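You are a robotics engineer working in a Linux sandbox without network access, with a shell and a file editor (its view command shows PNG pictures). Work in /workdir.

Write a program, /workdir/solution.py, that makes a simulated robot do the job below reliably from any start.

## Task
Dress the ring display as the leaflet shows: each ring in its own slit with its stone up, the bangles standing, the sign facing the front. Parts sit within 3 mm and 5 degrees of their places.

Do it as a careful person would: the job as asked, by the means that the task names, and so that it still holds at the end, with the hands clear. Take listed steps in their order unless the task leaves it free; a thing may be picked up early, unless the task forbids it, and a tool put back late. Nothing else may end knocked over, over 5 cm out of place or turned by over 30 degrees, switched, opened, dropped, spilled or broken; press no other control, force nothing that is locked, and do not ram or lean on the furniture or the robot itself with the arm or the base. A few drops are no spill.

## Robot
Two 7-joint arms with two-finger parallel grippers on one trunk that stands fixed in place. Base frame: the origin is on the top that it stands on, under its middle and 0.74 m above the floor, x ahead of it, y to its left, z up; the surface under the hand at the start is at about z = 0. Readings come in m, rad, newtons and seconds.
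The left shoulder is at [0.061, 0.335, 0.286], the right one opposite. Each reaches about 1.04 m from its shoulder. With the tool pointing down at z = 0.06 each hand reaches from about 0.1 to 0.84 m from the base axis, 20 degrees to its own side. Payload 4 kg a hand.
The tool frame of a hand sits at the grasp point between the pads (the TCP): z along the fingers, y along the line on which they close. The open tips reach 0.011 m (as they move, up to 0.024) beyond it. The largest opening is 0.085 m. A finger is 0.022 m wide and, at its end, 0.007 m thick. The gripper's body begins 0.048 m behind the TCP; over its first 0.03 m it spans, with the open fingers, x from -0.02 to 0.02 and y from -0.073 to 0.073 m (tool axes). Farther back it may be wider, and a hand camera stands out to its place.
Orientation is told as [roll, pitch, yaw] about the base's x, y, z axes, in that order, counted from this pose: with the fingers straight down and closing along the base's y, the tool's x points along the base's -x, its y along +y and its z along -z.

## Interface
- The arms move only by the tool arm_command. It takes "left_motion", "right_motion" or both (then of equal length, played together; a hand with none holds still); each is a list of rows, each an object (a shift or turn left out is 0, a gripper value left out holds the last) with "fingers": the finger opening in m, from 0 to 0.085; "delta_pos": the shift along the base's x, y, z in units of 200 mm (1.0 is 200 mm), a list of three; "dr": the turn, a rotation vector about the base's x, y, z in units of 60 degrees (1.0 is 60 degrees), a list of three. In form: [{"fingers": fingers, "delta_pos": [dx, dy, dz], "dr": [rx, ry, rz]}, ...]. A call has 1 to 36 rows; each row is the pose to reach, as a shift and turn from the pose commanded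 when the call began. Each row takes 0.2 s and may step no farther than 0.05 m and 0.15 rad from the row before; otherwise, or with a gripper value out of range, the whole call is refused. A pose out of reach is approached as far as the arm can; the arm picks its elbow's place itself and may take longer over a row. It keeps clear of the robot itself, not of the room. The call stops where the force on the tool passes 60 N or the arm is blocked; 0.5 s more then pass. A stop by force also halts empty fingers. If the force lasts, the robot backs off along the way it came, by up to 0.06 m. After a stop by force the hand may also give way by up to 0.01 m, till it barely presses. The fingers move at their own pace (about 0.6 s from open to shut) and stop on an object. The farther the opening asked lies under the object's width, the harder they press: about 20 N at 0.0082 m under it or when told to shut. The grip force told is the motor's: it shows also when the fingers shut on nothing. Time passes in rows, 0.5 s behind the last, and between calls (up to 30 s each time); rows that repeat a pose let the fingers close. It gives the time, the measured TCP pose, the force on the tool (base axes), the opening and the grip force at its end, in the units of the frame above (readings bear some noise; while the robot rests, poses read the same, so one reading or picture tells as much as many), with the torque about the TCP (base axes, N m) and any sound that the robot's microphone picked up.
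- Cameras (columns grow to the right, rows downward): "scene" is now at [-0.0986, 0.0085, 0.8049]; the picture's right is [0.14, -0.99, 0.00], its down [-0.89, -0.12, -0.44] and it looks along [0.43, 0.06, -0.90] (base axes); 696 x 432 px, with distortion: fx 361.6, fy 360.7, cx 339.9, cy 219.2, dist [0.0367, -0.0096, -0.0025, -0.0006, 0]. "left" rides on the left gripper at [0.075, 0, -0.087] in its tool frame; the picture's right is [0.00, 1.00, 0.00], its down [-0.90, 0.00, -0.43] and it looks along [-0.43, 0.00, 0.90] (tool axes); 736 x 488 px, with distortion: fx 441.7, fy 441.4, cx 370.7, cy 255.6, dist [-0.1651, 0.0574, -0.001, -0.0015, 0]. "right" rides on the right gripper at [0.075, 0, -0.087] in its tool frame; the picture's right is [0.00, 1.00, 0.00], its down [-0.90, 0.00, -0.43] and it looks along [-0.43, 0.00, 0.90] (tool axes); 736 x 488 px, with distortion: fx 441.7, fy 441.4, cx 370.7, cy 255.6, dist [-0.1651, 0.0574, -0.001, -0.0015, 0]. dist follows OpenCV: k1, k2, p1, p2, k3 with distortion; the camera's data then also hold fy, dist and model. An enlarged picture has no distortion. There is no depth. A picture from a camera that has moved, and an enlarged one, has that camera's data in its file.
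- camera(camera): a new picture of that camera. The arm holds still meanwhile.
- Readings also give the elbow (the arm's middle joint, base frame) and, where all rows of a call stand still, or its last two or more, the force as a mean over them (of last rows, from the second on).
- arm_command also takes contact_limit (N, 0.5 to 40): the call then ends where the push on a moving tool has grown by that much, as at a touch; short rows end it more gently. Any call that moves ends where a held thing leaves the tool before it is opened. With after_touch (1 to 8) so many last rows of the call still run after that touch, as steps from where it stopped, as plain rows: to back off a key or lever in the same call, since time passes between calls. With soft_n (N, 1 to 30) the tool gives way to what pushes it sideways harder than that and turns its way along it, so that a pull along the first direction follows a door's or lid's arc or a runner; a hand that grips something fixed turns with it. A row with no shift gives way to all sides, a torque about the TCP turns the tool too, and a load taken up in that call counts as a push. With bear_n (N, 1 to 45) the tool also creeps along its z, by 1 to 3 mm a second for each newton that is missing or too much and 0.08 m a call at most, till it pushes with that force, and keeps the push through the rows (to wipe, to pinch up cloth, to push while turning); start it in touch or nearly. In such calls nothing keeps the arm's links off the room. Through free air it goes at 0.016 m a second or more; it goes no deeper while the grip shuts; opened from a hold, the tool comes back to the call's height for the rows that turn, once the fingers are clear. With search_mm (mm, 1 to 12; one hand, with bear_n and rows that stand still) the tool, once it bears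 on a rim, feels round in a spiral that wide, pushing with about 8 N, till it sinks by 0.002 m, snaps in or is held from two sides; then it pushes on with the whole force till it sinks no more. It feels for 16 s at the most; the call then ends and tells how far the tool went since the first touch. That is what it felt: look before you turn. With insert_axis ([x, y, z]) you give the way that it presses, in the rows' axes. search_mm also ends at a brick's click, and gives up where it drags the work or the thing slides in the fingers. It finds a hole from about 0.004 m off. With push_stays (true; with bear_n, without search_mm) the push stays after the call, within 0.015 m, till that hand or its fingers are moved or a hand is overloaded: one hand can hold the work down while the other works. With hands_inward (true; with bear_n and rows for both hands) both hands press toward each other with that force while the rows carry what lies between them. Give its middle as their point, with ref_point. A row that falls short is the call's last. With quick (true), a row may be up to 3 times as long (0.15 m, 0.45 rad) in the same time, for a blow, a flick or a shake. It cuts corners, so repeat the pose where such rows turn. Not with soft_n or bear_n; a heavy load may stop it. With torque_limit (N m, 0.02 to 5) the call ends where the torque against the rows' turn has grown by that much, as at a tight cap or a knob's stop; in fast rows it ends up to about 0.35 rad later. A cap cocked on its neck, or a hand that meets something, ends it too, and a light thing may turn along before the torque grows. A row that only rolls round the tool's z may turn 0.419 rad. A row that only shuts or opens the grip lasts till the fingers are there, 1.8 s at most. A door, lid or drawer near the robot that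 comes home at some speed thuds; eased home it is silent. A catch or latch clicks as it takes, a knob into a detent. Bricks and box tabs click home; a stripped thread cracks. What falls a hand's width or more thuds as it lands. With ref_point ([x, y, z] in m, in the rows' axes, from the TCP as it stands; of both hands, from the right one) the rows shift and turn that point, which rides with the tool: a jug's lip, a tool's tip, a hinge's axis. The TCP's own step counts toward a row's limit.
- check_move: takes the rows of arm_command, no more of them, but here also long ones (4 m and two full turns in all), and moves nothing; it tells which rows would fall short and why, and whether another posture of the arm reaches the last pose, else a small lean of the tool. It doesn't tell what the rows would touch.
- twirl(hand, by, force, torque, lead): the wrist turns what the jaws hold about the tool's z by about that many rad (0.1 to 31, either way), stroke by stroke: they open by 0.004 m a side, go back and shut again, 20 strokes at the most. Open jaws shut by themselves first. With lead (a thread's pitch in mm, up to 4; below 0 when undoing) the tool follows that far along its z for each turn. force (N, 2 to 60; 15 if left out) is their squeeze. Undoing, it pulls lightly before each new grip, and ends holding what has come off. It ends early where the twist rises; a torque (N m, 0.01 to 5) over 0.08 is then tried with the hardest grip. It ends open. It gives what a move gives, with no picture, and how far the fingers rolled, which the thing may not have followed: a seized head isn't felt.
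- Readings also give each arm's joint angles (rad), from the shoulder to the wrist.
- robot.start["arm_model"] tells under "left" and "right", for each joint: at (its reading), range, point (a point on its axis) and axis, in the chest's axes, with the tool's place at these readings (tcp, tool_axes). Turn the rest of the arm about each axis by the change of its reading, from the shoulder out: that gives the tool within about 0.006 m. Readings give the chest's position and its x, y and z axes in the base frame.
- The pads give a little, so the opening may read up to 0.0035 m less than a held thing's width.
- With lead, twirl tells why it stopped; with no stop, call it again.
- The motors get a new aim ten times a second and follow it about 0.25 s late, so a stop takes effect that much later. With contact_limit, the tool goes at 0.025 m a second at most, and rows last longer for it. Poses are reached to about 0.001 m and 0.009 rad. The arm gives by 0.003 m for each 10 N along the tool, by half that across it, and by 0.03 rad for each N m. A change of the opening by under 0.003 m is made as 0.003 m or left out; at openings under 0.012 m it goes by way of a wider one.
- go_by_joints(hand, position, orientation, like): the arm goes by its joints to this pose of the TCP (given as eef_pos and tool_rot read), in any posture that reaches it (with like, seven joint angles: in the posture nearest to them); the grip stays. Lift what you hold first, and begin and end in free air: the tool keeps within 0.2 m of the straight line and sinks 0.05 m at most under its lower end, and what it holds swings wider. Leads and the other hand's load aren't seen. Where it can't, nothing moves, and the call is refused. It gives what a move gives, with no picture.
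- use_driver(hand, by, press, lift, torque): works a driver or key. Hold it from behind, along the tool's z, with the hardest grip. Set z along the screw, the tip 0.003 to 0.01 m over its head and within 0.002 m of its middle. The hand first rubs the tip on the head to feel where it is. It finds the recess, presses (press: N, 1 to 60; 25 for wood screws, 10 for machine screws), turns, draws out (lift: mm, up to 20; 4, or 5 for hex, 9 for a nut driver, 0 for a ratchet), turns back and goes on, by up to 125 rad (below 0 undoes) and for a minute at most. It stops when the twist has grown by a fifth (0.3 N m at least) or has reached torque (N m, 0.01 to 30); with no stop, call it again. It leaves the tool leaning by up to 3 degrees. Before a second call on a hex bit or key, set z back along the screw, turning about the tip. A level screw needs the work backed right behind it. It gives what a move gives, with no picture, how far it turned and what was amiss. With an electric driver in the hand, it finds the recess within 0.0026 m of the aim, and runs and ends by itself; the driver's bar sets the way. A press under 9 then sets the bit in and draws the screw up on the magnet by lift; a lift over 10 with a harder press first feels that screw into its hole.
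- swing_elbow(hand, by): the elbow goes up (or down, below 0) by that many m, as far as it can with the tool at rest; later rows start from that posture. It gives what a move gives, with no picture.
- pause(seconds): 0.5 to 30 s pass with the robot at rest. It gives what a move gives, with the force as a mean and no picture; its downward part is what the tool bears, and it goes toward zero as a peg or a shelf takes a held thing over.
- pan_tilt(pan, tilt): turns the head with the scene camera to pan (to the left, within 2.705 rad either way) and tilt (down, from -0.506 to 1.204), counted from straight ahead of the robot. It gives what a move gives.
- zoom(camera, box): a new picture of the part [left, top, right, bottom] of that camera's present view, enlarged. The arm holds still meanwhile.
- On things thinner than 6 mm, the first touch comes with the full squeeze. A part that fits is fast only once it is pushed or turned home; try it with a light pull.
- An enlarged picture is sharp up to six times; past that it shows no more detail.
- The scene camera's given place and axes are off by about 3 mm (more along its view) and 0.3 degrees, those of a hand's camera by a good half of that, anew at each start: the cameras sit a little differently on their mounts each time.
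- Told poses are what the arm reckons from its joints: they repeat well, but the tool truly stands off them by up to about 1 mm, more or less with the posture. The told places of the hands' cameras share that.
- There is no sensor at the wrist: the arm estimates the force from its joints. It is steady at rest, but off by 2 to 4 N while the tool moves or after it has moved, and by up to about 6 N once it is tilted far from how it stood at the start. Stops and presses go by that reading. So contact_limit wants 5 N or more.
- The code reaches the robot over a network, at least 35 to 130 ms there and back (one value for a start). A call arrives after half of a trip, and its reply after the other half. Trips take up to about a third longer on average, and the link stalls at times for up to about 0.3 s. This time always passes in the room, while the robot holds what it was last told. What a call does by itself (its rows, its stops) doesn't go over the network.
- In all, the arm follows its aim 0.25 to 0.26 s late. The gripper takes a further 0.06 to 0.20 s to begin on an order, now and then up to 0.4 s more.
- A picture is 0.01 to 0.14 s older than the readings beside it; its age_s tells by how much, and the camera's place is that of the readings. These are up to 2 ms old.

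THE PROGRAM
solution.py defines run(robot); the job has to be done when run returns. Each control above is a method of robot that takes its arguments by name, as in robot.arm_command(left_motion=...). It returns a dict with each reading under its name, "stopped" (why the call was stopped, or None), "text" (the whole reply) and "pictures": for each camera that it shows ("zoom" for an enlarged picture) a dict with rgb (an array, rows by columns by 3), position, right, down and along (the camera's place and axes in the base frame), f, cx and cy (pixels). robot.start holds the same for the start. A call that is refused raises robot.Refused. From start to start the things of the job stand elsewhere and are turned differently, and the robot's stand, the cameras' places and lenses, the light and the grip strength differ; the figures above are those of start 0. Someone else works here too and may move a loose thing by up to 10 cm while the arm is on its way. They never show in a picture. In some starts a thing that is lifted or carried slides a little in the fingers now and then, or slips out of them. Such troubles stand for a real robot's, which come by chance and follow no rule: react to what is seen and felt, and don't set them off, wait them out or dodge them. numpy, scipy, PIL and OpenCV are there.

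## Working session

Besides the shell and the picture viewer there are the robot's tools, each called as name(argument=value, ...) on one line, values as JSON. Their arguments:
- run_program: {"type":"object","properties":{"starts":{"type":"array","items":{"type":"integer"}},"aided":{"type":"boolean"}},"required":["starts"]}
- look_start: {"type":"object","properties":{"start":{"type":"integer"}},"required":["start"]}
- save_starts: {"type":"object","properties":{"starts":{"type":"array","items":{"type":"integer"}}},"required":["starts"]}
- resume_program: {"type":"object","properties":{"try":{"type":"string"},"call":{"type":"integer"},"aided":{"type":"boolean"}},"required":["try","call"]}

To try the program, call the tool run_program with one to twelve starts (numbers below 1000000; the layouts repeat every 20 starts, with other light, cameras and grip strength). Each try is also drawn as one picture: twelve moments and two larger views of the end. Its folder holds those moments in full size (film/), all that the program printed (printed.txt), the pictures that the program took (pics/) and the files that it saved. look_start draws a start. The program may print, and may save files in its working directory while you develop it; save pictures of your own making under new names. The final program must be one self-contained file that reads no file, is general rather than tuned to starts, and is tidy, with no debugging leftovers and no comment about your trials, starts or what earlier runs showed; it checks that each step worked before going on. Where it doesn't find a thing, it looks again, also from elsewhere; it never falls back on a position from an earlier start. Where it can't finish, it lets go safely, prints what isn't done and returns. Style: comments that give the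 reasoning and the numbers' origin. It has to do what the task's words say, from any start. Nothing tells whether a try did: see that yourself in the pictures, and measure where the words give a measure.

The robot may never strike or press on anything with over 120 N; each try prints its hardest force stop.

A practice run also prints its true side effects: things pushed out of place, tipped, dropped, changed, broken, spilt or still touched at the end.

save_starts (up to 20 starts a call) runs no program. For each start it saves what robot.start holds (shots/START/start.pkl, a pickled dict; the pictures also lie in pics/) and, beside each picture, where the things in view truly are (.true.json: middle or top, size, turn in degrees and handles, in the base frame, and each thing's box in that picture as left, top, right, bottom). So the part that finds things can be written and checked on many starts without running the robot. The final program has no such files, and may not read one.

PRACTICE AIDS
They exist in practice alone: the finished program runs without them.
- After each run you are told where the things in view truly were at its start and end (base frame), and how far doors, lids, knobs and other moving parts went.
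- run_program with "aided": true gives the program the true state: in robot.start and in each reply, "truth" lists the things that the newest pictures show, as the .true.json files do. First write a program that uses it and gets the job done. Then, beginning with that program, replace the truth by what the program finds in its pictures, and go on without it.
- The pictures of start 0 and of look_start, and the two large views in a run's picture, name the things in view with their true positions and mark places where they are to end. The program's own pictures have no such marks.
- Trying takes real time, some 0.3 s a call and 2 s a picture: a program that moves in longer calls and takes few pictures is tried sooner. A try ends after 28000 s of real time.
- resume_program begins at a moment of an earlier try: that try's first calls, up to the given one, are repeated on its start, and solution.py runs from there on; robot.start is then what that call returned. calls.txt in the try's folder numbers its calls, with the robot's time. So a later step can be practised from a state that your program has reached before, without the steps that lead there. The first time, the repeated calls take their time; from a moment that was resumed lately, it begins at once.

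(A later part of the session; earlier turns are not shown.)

View /workdir/v/a.png

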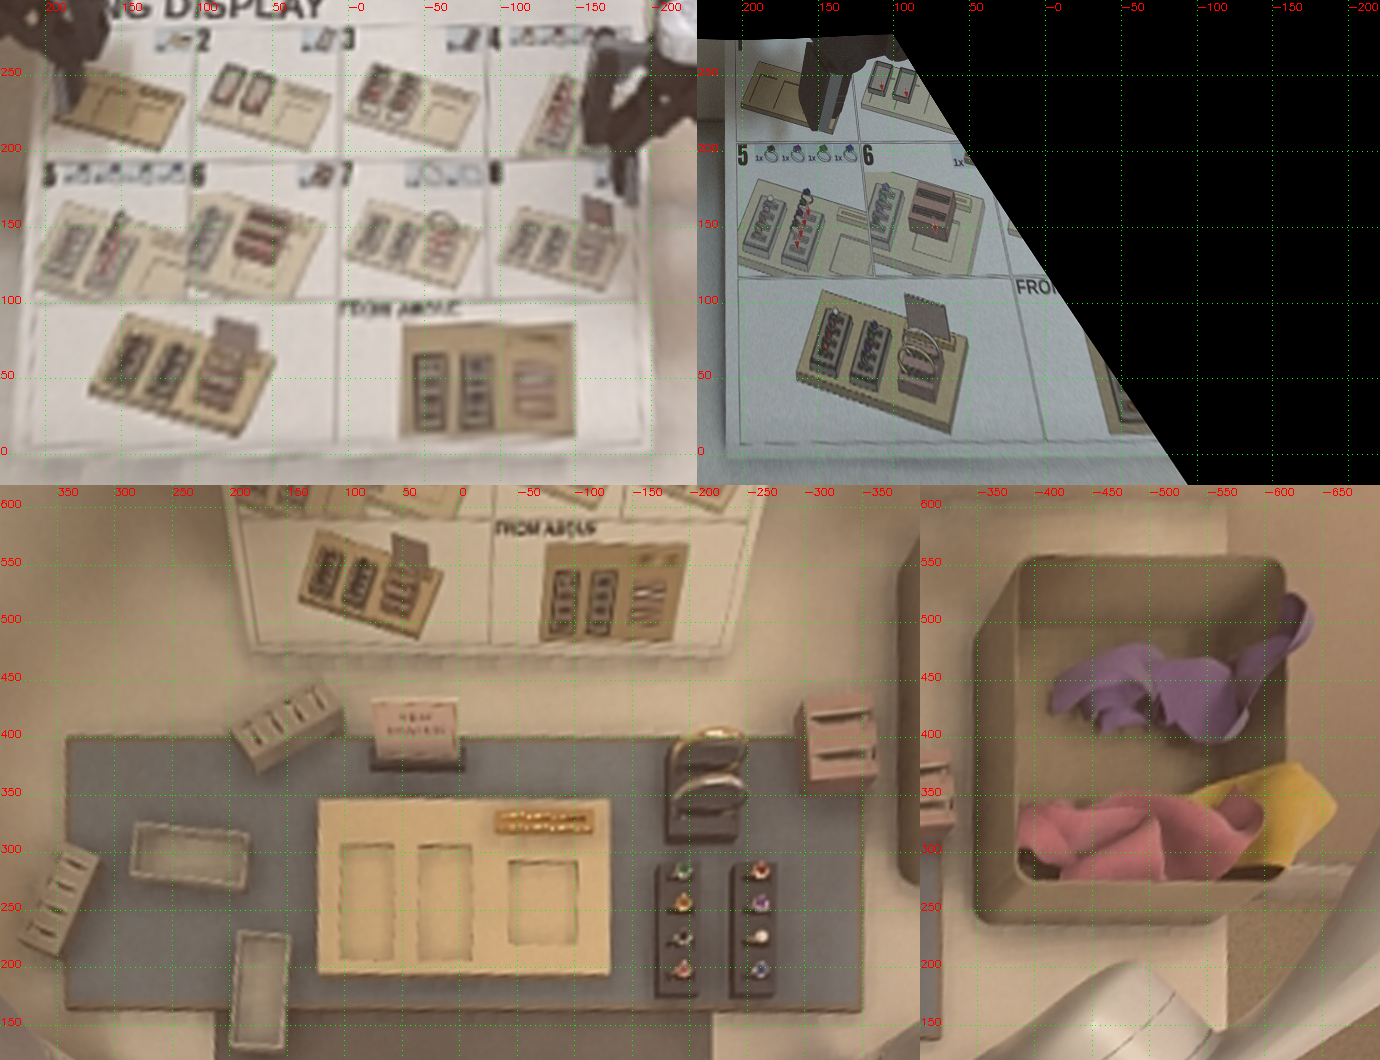

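```bash
cd /workdir; ls -la . dev runs shots | head -100; cat dev/base.py; cat dev/geo.py
```

```text
.:
total 40
drwxr-xr-x  8 agent agent 4096 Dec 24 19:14 .
drwxr-xr-x 22 root  root  4096 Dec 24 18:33 ..
drwxr-xr-x  2 agent agent 4096 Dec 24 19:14 dev
drwxr-xr-x  2 agent agent 4096 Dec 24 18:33 pics
drwxr-xr-x  9 agent agent 4096 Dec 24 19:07 runs
drwxr-xr-x 22 agent agent 4096 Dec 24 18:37 shots
-rw-r--r--  1 agent agent 3177 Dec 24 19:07 solution.py
drwxr-xr-x  3 agent agent 4096 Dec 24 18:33 start0
drwxr-xr-x  2 agent agent 4096 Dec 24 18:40 v

dev:
total 48
drwxr-xr-x 2 agent agent 4096 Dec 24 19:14 .
drwxr-xr-x 8 agent agent 4096 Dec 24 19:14 ..
-rw-r--r-- 1 agent agent 2451 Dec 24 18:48 base.py
-rw-r--r-- 1 agent agent  176 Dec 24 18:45 cam4.npy
-rw-r--r-- 1 agent agent 1172 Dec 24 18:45 g1.py
-rw-r--r-- 1 agent agent 2164 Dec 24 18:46 g2.py
-rw-r--r-- 1 agent agent  980 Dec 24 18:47 g3.py
-rw-r--r-- 1 agent agent 1101 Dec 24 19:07 g4.py
-rw-r--r-- 1 agent agent 1536 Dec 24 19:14 g5.py
-rw-r--r-- 1 agent agent 3781 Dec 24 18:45 geo.py
-rw-r--r-- 1 agent agent  510 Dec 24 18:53 lm.py
-rw-r--r-- 1 agent agent  542 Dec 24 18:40 mont.py

runs:
total 36
drwxr-xr-x 9 agent agent 4096 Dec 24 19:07 .
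drwxr-xr-x 8 agent agent 4096 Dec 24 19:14 ..
drwxr-xr-x 3 agent agent 4096 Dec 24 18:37 002_start1
drwxr-xr-x 4 agent agent 4096 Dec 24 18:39 003_start0
drwxr-xr-x 4 agent agent 4096 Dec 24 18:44 004_start0
drwxr-xr-x 4 agent agent 4096 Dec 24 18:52 005_start0
drwxr-xr-x 4 agent agent 4096 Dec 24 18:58 006_start20
drwxr-xr-x 4 agent agent 4096 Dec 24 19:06 007_start0
drwxr-xr-x 4 agent agent 4096 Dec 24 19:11 008_start0

shots:
total 88
drwxr-xr-x 22 agent agent 4096 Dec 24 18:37 .
drwxr-xr-x  8 agent agent 4096 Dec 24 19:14 ..
drwxr-xr-x  3 agent agent 4096 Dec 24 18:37 0
drwxr-xr-x  3 agent agent 4096 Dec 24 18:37 1
drwxr-xr-x  3 agent agent 4096 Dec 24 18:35 10
drwxr-xr-x  3 agent agent 4096 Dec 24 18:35 11
drwxr-xr-x  3 agent agent 4096 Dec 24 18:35 12
drwxr-xr-x  3 agent agent 4096 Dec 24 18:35 13
drwxr-xr-x  3 agent agent 4096 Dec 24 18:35 14
drwxr-xr-x  3 agent agent 4096 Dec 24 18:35 15
drwxr-xr-x  3 agent agent 4096 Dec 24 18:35 16
drwxr-xr-x  3 agent agent 4096 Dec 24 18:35 17
drwxr-xr-x  3 agent agent 4096 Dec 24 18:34 18
drwxr-xr-x  3 agent agent 4096 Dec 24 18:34 19
drwxr-xr-x  3 agent agent 4096 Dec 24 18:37 2
drwxr-xr-x  3 agent agent 4096 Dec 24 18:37 3
drwxr-xr-x  3 agent agent 4096 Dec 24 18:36 4
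drwxr-xr-x  3 agent agent 4096 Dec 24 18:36 5
drwxr-xr-x  3 agent agent 4096 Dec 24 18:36 6
drwxr-xr-x  3 agent agent 4096 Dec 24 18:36 7
drwxr-xr-x  3 agent agent 4096 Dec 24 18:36 8
drwxr-xr-x  3 agent agent 4096 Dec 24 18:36 9
import numpy as np, cv2, json, pickle
from scipy.spatial.transform import Rotation as Rot
np.set_printoptions(precision=1,suppress=True,linewidth=200)
R0=np.diag([-1.,1.,-1.]); D=np.pi/180
def rot(rpy): return Rot.from_euler('xyz',rpy).as_matrix()@R0
tip=lambda g:.011+np.sqrt(.0575**2-(g/2-.0057)**2)-.044
LOG=[]
class Arm:
    def __init__(s,robot,side):
        s.robot=robot; s.side=side; s.read(robot.start)
    def read(s,r):
        s.last=r
        s.p=np.array(r[s.side+'_eef_pos']); s.rpy=np.array(r[s.side+'_tool_rot']); s.R=rot(s.rpy); s.gap=r[s.side+'_finger_gap']
        s.F=np.array(r[s.side+'_wrist_force']); s.q=r[s.side+'_joint angles']; s.grip=r[s.side+'_finger_force']
    def go(s,p=None,R=None,fingers=None,step=.04,hold=0,**kw):
        p=s.p if p is None else np.array(p,float); R=s.R if R is None else R
        for _ in range(5):
            d=p-s.p; w=Rot.from_matrix(R@s.R.T).as_rotvec()
            n=max(1,int(np.ceil(max(np.linalg.norm(d)/step,np.linalg.norm(w)/.14))))
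            m=min(n,36-hold)
            rows=[dict(delta_pos=(d*k/n/.2).tolist(),dr=(w*k/n/(np.pi/3)).tolist()) for k in list(range(1,m+1))+[m]*hold]
            if fingers is not None:
                for r in rows: r['fingers']=fingers
            r=s.robot.arm_command(**{s.side+'_motion':rows},**kw); s.read(r)
            extra={k:v for k,v in r.items() if not k.startswith(('left_','right_','chest','head','text','truth','pictures','time','stopped')) and 'joints allow' not in k}
            if extra: print('  extra',extra)
            if r['stopped']: print('  stopped',r['stopped'][:110]); return r
            if m==n: return r
    def exact(s,p,R=None,n=3):
        for _ in range(n):
            s.go(p,R)
            if np.linalg.norm(s.p-p)<.00025: break
    def say(s,t): print(t,'p',s.p*1000,'rpy',s.rpy/D,'gap %.1f grip %.1f'%(s.gap*1000,s.grip),'F',s.F)
    def snap(arm,tag,zoom=None):
        r=arm.robot.camera(camera=arm.side) if zoom is None else arm.robot.zoom(camera=arm.side,box=zoom)
        p=dict(list(r['pictures'].values())[0]); p.update(tag=tag,side=arm.side,tcp=arm.p.copy(),R=arm.R.copy(),gap=arm.gap,q=arm.q,truth=r.get('truth'))
        LOG.append(p); arm.truth=r.get('truth'); return p
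    def tell(s,name):
        for o in s.truth or []:
            if name in o['name']: print('    true',o['name'],o['centre'],o.get('yaw'),o.get('tilt'),o.get('foot_top_z'))
def dump(): pickle.dump(LOG,open('log.pkl','wb'))
import numpy as np, cv2, pickle
from scipy.spatial.transform import Rotation as Rot
from scipy.optimize import least_squares
np.set_printoptions(precision=4,suppress=True,linewidth=170)
class V:
    def __init__(s,p):
        s.p=p; s.rgb=p['rgb']; s.img=cv2.GaussianBlur(np.log(p['rgb'].astype(np.float32)+20),(0,0),.7)
        A=np.array([p['right'],p['down'],p['along']]).T; u,_,v=np.linalg.svd(A); s.R0=u@v; s.t0=np.array(p['position'],float)
        s.R,s.t=s.R0,s.t0
        s.f=np.array([p['f'],p.get('fy',p['f'])]); s.c=np.array([p['cx'],p['cy']]); s.d=p.get('dist',np.zeros(5))
    def corr(s,c,w=np.zeros(6)):
        s.R=Rot.from_rotvec(w[3:]).as_matrix()@s.R0@Rot.from_rotvec(c[3:]).as_matrix(); s.t=s.t0+s.R0@c[:3]+w[:3]
    def proj(s,P):
        q=(P-s.t)@s.R; x=q[...,0]/q[...,2]; y=q[...,1]/q[...,2]; r=np.minimum(x*x+y*y,1.6); k1,k2,p1,p2,k3=s.d
        a=1+r*(k1+r*(k2+r*k3))
        return np.stack([x*a+2*p1*x*y+p2*(r+2*x*x),y*a+p1*(r+2*y*y)+2*p2*x*y],-1)*s.f+s.c
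    def ray(s,uv):
        K=np.array([[s.f[0],0,s.c[0]],[0,s.f[1],s.c[1]],[0,0,1]])
        n=cv2.undistortPoints(np.array(uv,float).reshape(-1,1,2),K,np.array(s.d,float)).reshape(-1,2)
        return np.c_[n,np.ones(len(n))]@s.R.T
    def onz(s,uv,z):
        d=s.ray(uv); return s.t+d*((z-s.t[2])/d[:,2])[:,None]
def rect(cx,cy,hx,hy,z):
    c=np.array([[cx-hx,cy-hy,z],[cx+hx,cy-hy,z],[cx+hx,cy+hy,z],[cx-hx,cy+hy,z]]); return [(c[i],c[(i+1)%4]) for i in range(4)]
def samples(segs,n):
    S=np.array(segs); t=(np.arange(n)+.5)/n*.86+.07
    P=S[:,None,0]+(S[:,None,1]-S[:,None,0])*t[None,:,None]; T=S[:,1]-S[:,0]; T/=np.linalg.norm(T,axis=1)[:,None]
    return P.reshape(-1,3),np.repeat(T,n,0)
def search(v,P,T,rng,mask=None,thr=.02):
    u=v.proj(P); t=v.proj(P+T*1e-4)-u; t/=np.linalg.norm(t,axis=1)[:,None]+1e-12; n=np.c_[-t[:,1],t[:,0]]
    o=np.arange(-rng-1,rng+1.01,.5); a=np.array([-2,-1,0,1,2.])
    g=u[:,None,None]+n[:,None,None]*o[None,:,None,None]+t[:,None,None]*a[None,None,:,None]
    g=g.astype(np.float32).reshape(len(u),-1,2)
    pr=cv2.remap(v.img,g[...,0],g[...,1],cv2.INTER_LINEAR).reshape(len(u),len(o),len(a),3).mean(2)
    d=np.linalg.norm(pr[:,2:]-pr[:,:-2],axis=2); o=o[1:-1]
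    pk=(d[:,1:-1]>=d[:,2:])&(d[:,1:-1]>d[:,:-2]); sc=np.where(pk,np.sqrt(d[:,1:-1])*np.exp(-.5*(o[1:-1]/(rng*.7))**2),0)
    k=sc.argmax(1)+1; i=np.arange(len(u)); a_,b,c=d[i,k-1],d[i,k],d[i,k+1]
    off=o[k]+.25*(a_-c)/(a_-2*b+c-1e-9)
    h,w=v.img.shape[:2]
    ok=(sc.max(1)>0)&(b>thr)&(u[:,0]>8)&(u[:,0]<w-8)&(u[:,1]>8)&(u[:,1]<h-8)&(((P-v.t)@v.R)[:,2]>.02)
    if mask is not None: ok&=mask(v,u,P)
    return u+n*off[:,None],n,ok
def fingermask(v,u,P):
    if 'dist' not in v.p: return np.ones(len(u),bool)
    if v.p['gap']<.08: return u[:,1]<285
    return ~((u[:,1]>310)&(abs(u[:,0]-366)>138)&(abs(u[:,0]-366)<215+(u[:,1]-310)*1.4))
def draw(v,P,pts=None,s=2):
    im=cv2.resize(v.rgb[...,::-1],None,fx=s,fy=s,interpolation=cv2.INTER_CUBIC)
    for u in v.proj(P):
        if abs(u).max()<3000: cv2.circle(im,tuple(int(x) for x in ((u+.5)*s-.5)*16),16,(0,255,0),-1,16,4)
    if pts is not None:
        for u in pts: cv2.circle(im,tuple(int(x) for x in ((u+.5)*s-.5)*16),12,(0,0,255),-1,16,4)
    return im
def fit(views,model,x0,setcam,prior,rngs=(10,6,4,3,2,2),n=14,mask=fingermask):
    x=np.array(x0,float)
    for rng in rngs:
        setcam(x); P,T=samples(model(x),n); obs=[search(v,P,T,rng,mask) for v in views]
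        def res(x):
            setcam(x); P,T=samples(model(x),n)
            return np.concatenate([((v.proj(P[ok])-u[ok])*nn[ok]).sum(1) for v,(u,nn,ok) in zip(views,obs)]+[prior(x)])
        r=least_squares(res,x,loss='cauchy',f_scale=rng*.2,x_scale=1e-3,max_nfev=15); x=r.x
    print('n',len(r.fun),'med',np.median(abs(r.fun)))
    setcam(x); return x,obs
```

View /workdir/start0/pics/000_scene.png

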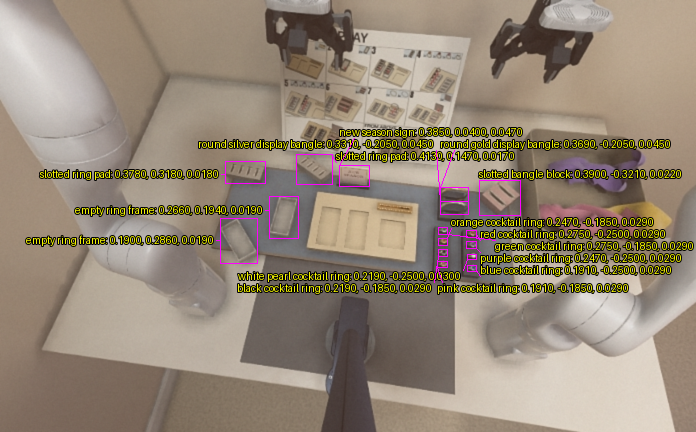

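```bash
cd /workdir; cat dev/mont.py dev/lm.py; python -c "
import pickle
for r in ['004_start0','005_start0','007_start0','008_start0']:
    L=pickle.load(open(f'runs/{r}/log.pkl','rb'))
    print(r,[(i,p['tag']) for i,p in enumerate(L)])
"; ls runs/003_start0/pics runs/006_start20/pics | head -80; cat shots/0/pics/000_scene.true.json | head -c 2500
```

```text
import sys,cv2,numpy as np
# mont.py out cols rot180 files...
out,cols,rot=sys.argv[1],int(sys.argv[2]),sys.argv[3]
ims=[cv2.imread(f) for f in sys.argv[4:]]
if 'r' in rot: ims=[i[::-1,::-1] for i in ims]
w,h=(490,326) if 's' in rot else (736,488)
ims=[cv2.resize(i,(w,h),interpolation=cv2.INTER_AREA) for i in ims]
for i,f in zip(ims,sys.argv[4:]): cv2.putText(i,f.split('/')[-1][:-4],(3,14),0,.5,(0,255,255),1)
while len(ims)%cols: ims.append(ims[0]*0)
cv2.imwrite(out,np.vstack([np.hstack(ims[i:i+cols]) for i in range(0,len(ims),cols)]))
import sys,pickle,cv2,numpy as np
# lm.py log cols scale idx...
L=pickle.load(open(sys.argv[1],'rb')); cols=int(sys.argv[2]); s=float(sys.argv[3]); ims=[]
for i in sys.argv[4:]:
    p=L[int(i)]; im=cv2.resize(p['rgb'][...,::-1],(int(736*s),int(488*s)),interpolation=cv2.INTER_AREA).copy(); cv2.putText(im,f"{i} {p['tag']}",(3,14),0,.5,(0,255,255),1); ims.append(im)
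while len(ims)%cols: ims.append(ims[0]*0)
cv2.imwrite('/workdir/v/a.png',np.vstack([np.hstack(ims[i:i+cols]) for i in range(0,len(ims),cols)]))
004_start0 [(0, 'deck'), (1, 'deck'), (2, 'deck'), (3, 'deck'), (4, 'deck'), (5, 'deck'), (6, 'deck'), (7, 'deck'), (8, 'deck'), (9, 'finger'), (10, 'finger'), (11, 'finger'), (12, 'finger'), (13, 'finger'), (14, 'finger'), (15, 'finger'), (16, 'deck'), (17, 'rings'), (18, 'rings'), (19, 'rings'), (20, 'rings'), (21, 'rings'), (22, 'rings'), (23, 'bangles'), (24, 'bangles'), (25, 'bangles'), (26, 'block'), (27, 'sign'), (28, 'pad'), (29, 'pad'), (30, 'pad'), (31, 'frame'), (32, 'frame')]
005_start0 [(0, 'frame held'), (1, 'over'), (2, 'down'), (3, 'after'), (4, 'pad'), (5, 'pad held'), (6, 'over'), (7, 'down'), (8, 'after'), (9, 'gripped'), (10, 'held'), (11, 'over'), (12, 'down'), (13, 'after'), (14, 'gripped'), (15, 'held'), (16, 'over'), (17, 'down'), (18, 'after'), (19, 'gripped'), (20, 'held'), (21, 'over'), (22, 'down'), (23, 'after'), (24, 'gripped'), (25, 'held'), (26, 'over'), (27, 'down'), (28, 'after')]
007_start0 [(0, 'red'), (1, 'red'), (2, 'red'), (3, 'red'), (4, 'red'), (5, 'red'), (6, 'red'), (7, 'red'), (8, 'pearl'), (9, 'pearl'), (10, 'pearl'), (11, 'pearl'), (12, 'pearl'), (13, 'pearl'), (14, 'pearl'), (15, 'pearl'), (16, 'bangle'), (17, 'bangle held'), (18, 'bangle'), (19, 'bangle'), (20, 'bangle'), (21, 'bangle'), (22, 'bangle'), (23, 'after'), (24, 'sign'), (25, 'sign held'), (26, 'sign over'), (27, 'sign in'), (28, 'after')]
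008_start0 [(0, 'held'), (1, 'held'), (2, 'held'), (3, 'held'), (4, 'held'), (5, 'held'), (6, 'held'), (7, 'held'), (8, 'after')]
runs/003_start0/pics:
000_left.json
000_left.png
000_right.json
000_right.png
000_scene.json
000_scene.png
003_zoom.json
003_zoom.png
004_zoom.json
004_zoom.png
007_left.json
007_left.png
008_zoom.json
008_zoom.png
009_zoom.json
009_zoom.png
010_zoom.json
010_zoom.png
011_zoom.json
011_zoom.png
013_left.json
013_left.png
016_left.json
016_left.png
018_right.json
018_right.png
019_zoom.json
019_zoom.png
021_right.json
021_right.png

runs/006_start20/pics:
000_left.json
000_left.png
000_right.json
000_right.png
000_scene.json
000_scene.png
{"time_s": 0.0, "things": [{"name": "empty ring frame", "centre": [0.266, 0.194, 0.019], "size": [0.045, 0.098, 0.019], "yaw": -92.0, "tilt": 0, "foot_top_z": [0.009, 0.028], "box": [269, 196, 298, 238]}, {"name": "slotted ring pad", "centre": [0.413, 0.147, 0.017], "size": [0.039, 0.092, 0.018], "yaw": -36.0, "tilt": 12, "foot_top_z": [0.0, 0.035], "box": [296, 154, 332, 184]}, {"name": "empty ring frame", "centre": [0.19, 0.286, 0.019], "size": [0.045, 0.098, 0.019], "yaw": -49.0, "tilt": 0, "foot_top_z": [0.009, 0.028], "box": [220, 218, 257, 263]}, {"name": "slotted ring pad", "centre": [0.378, 0.318, 0.018], "size": [0.039, 0.092, 0.018], "yaw": -4.0, "tilt": 0, "foot_top_z": [0.009, 0.027], "box": [225, 161, 265, 183]}, {"name": "white pearl cocktail ring", "centre": [0.219, -0.25, 0.03], "size": [0.021, 0.01, 0.029], "yaw": -90.0, "tilt": 1, "foot_top_z": [0.015, 0.045], "box": [467, 254, 476, 259]}, {"name": "pink cocktail ring", "centre": [0.191, -0.185, 0.029], "size": [0.021, 0.012, 0.027], "yaw": -90.0, "tilt": 1, "foot_top_z": [0.015, 0.043], "box": [437, 261, 447, 267]}, {"name": "red cocktail ring",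 "centre": [0.275, -0.25, 0.029], "size": [0.021, 0.012, 0.027], "yaw": -90.0, "tilt": 1, "foot_top_z": [0.015, 0.043], "box": [466, 230, 476, 237]}, {"name": "orange cocktail ring", "centre": [0.247, -0.185, 0.029], "size": [0.021, 0.012, 0.027], "yaw": -90.0, "tilt": 1, "foot_top_z": [0.015, 0.043], "box": [438, 238, 447, 245]}, {"name": "blue cocktail ring", "centre": [0.191, -0.25, 0.029], "size": [0.021, 0.012, 0.027], "yaw": -90.0, "tilt": 1, "foot_top_z": [0.015, 0.043], "box": [467, 265, 476, 271]}, {"name": "green cocktail ring", "centre": [0.275, -0.185, 0.029], "size": [0.021, 0.012, 0.027], "yaw": -90.0, "tilt": 1, "foot_top_z": [0.015, 0.043], "box": [438, 227, 447, 234]}, {"name": "purple cocktail ring", "centre": [0.247, -0.25, 0.029], "size": [0.021, 0.012, 0.027], "yaw": -90.0, "tilt": 1, "foot_top_z": [0.015, 0.043], "box": [466, 241, 476, 248]}, {"name": "black cocktail ring", "centre": [0.219, -0.185, 0.029], "size": [0.021, 0.012, 0.027], "yaw": -90.0, "tilt": 1, "foot_top_z": [0.015, 0.043], "box": [438, 249, 447, 256]}, {"name": "slotted bangle block", "centre": [0.39, -0.321, 0.022], "size": [0.058, 0.07, 0.026], "yaw": -134.0, "tilt": 0, "foot_top_z": [0.009, 0.035], "box": [479, 180, 520, 215]}, {"name": "round gold display bangle", "centre": [0.369, -0.205, 0.045], "size": [0.062, 0.006, 0.062], "yaw": -90.0, "tilt": 0, 
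```

```bash
cd /workdir; python dev/lm.py runs/004_start0/log.pkl 2 1 0 17 20 23 26 27; cp v/a.png v/a1.png; python dev/lm.py runs/004_start0/log.pkl 2 1 28 29 30 31 32 12; cp v/a.png v/a2.png
```

```text
(no output)
```

View /workdir/v/a1.png

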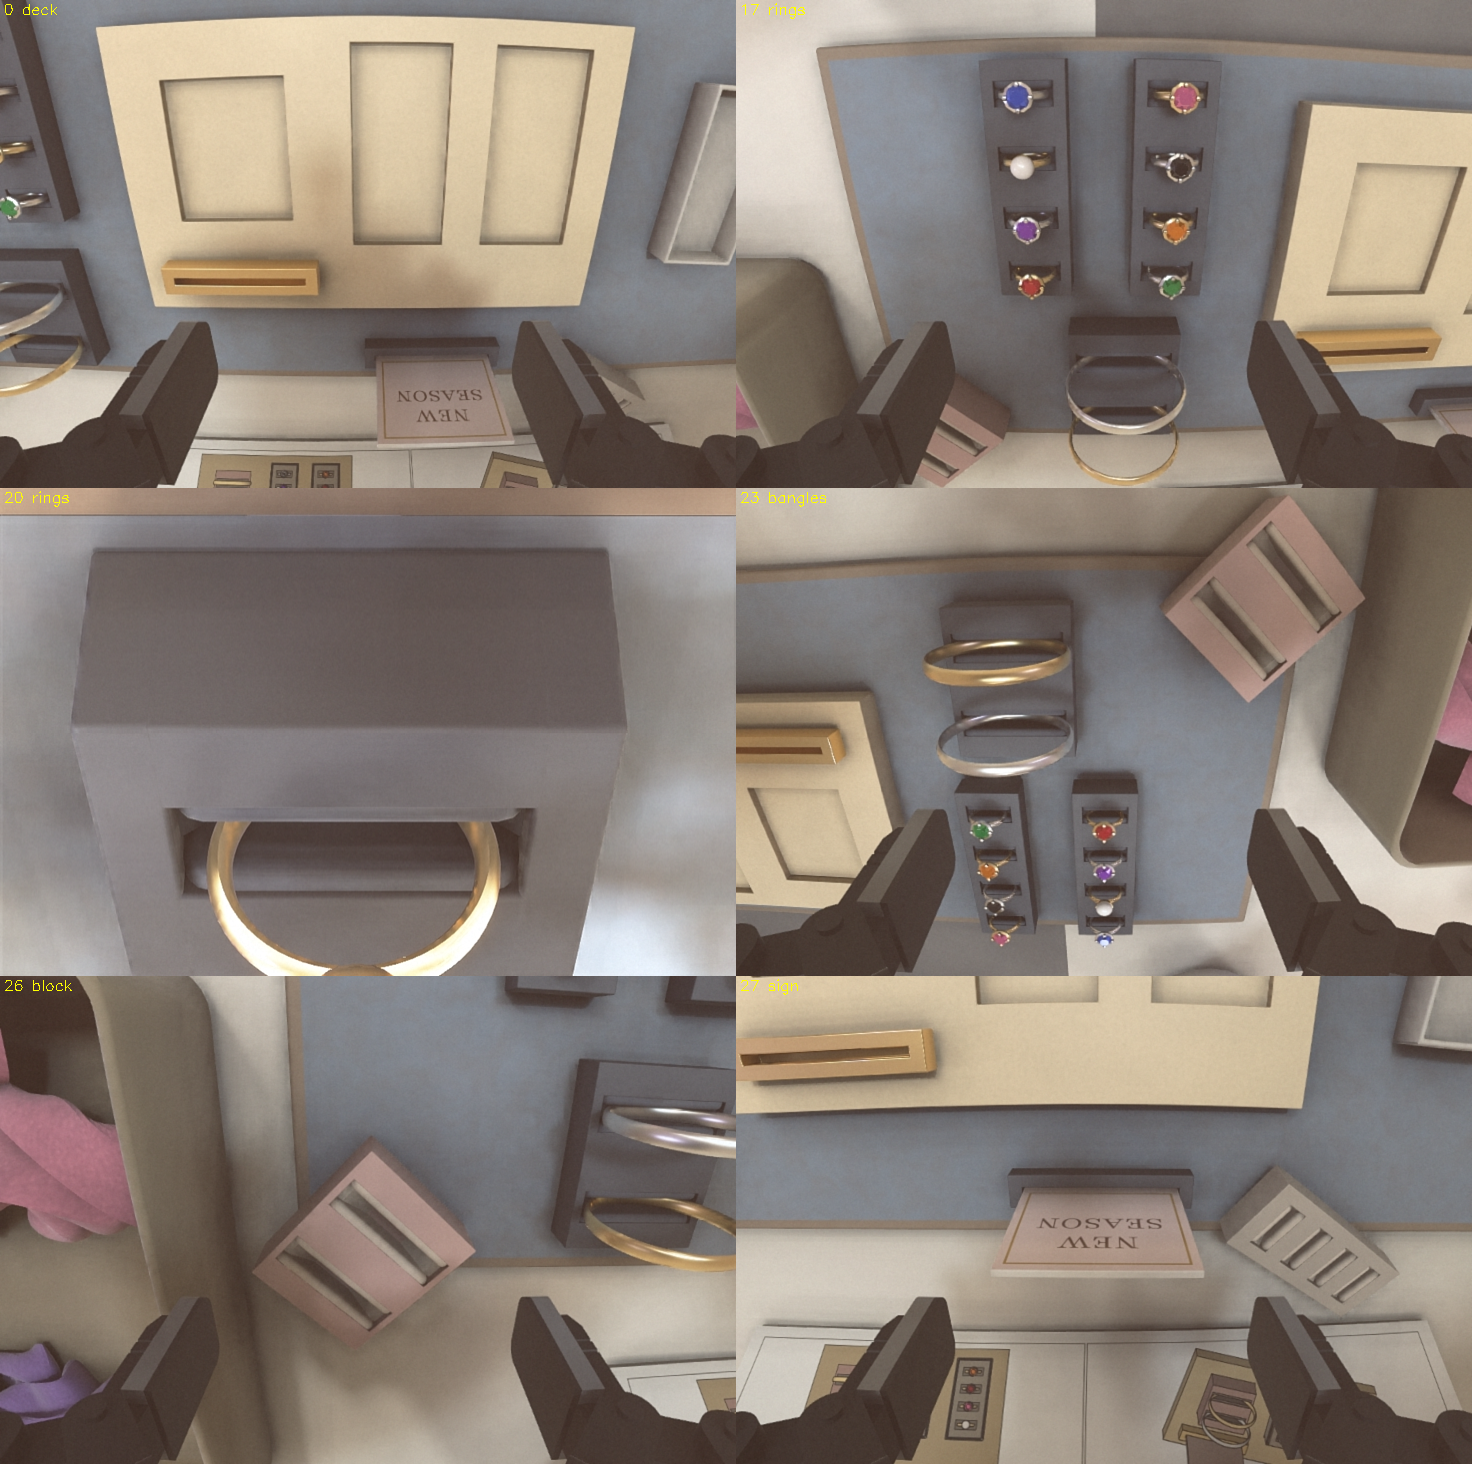

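View /workdir/v/a2.png

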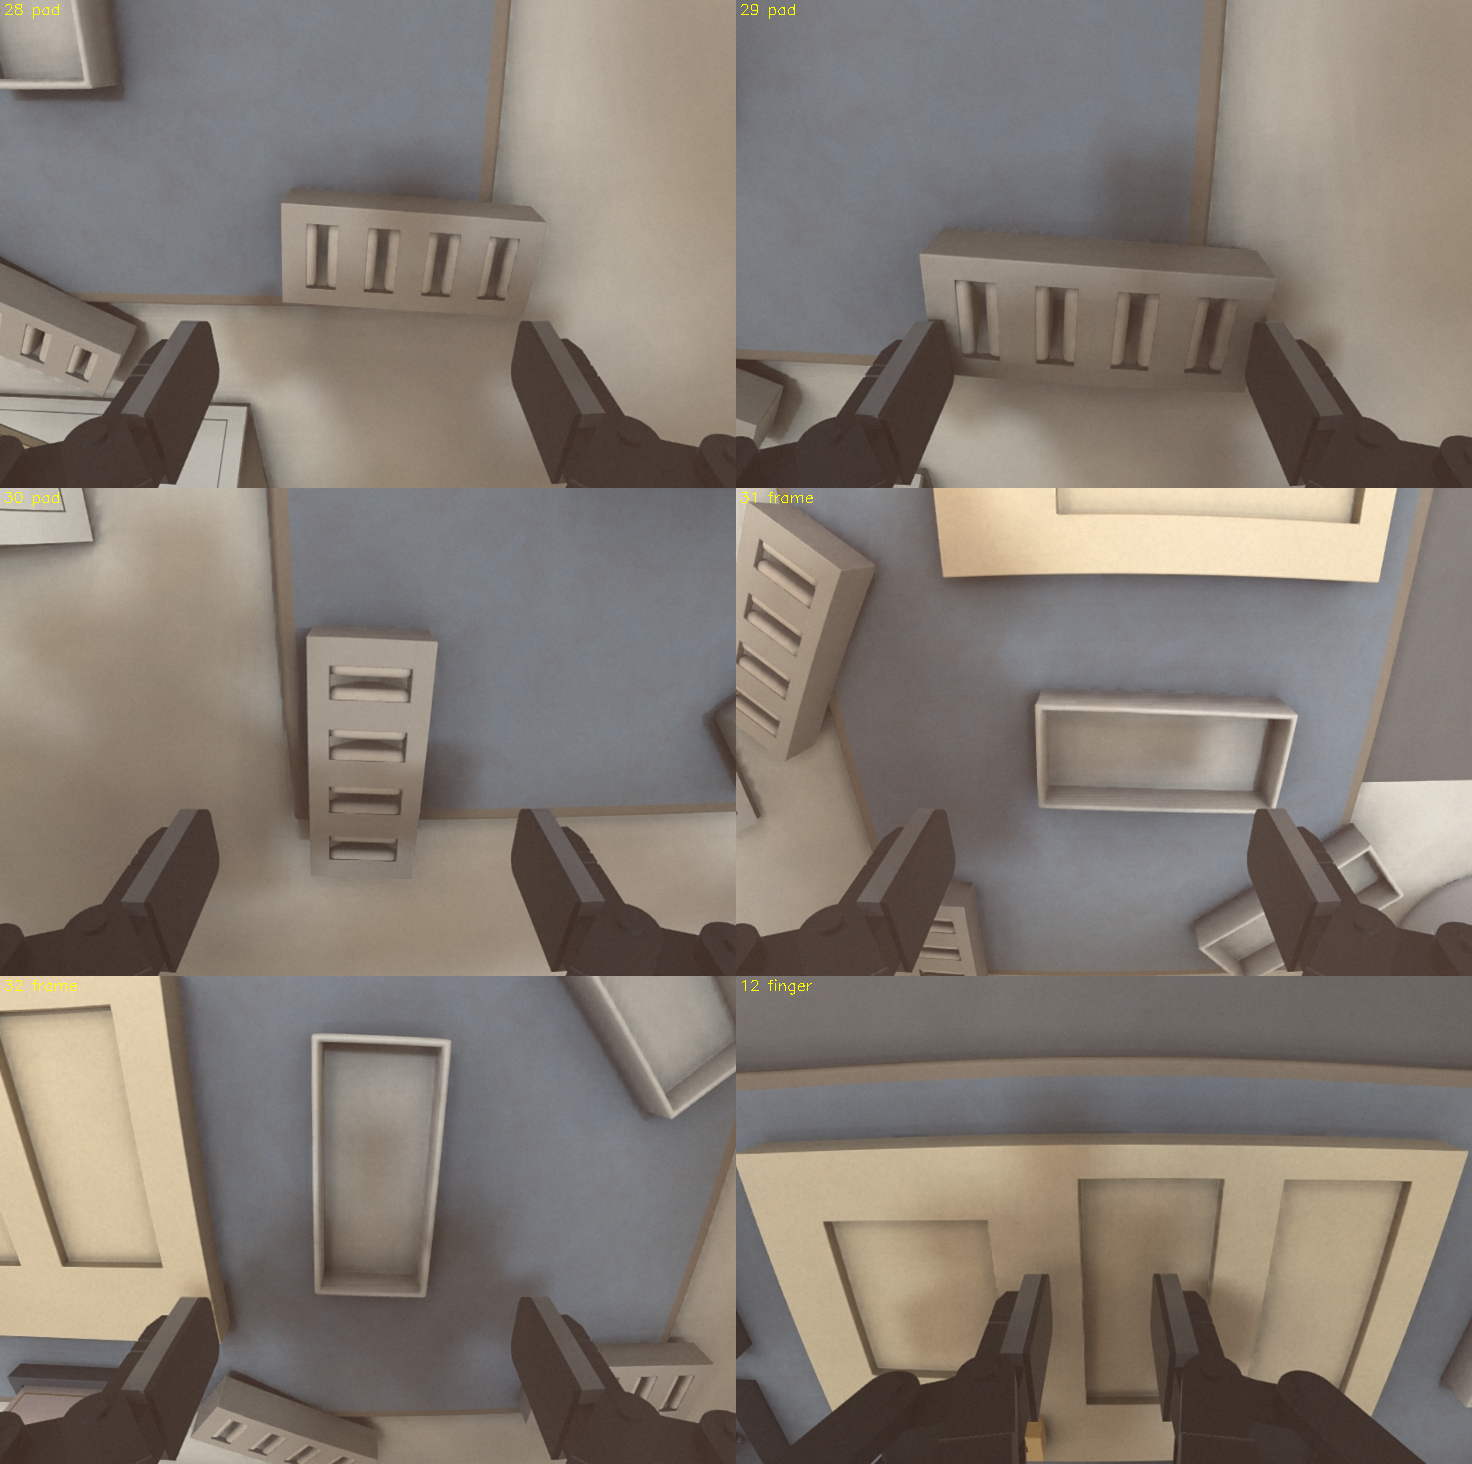

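```bash
cd /workdir; python dev/lm.py runs/005_start0/log.pkl 3 0.72 1 2 3 6 7 8 11 12 13; cp v/a.png v/a1.png; python dev/lm.py runs/007_start0/log.pkl 3 0.72 1 2 3 9 10 17 18 25 26; cp v/a.png v/a2.png; python dev/mont.py v/a3.png 2 n runs/003_start0/pics/003_zoom.png runs/003_start0/pics/004_zoom.png runs/003_start0/pics/008_zoom.png runs/003_start0/pics/009_zoom.png
```

```text
(no output)
```

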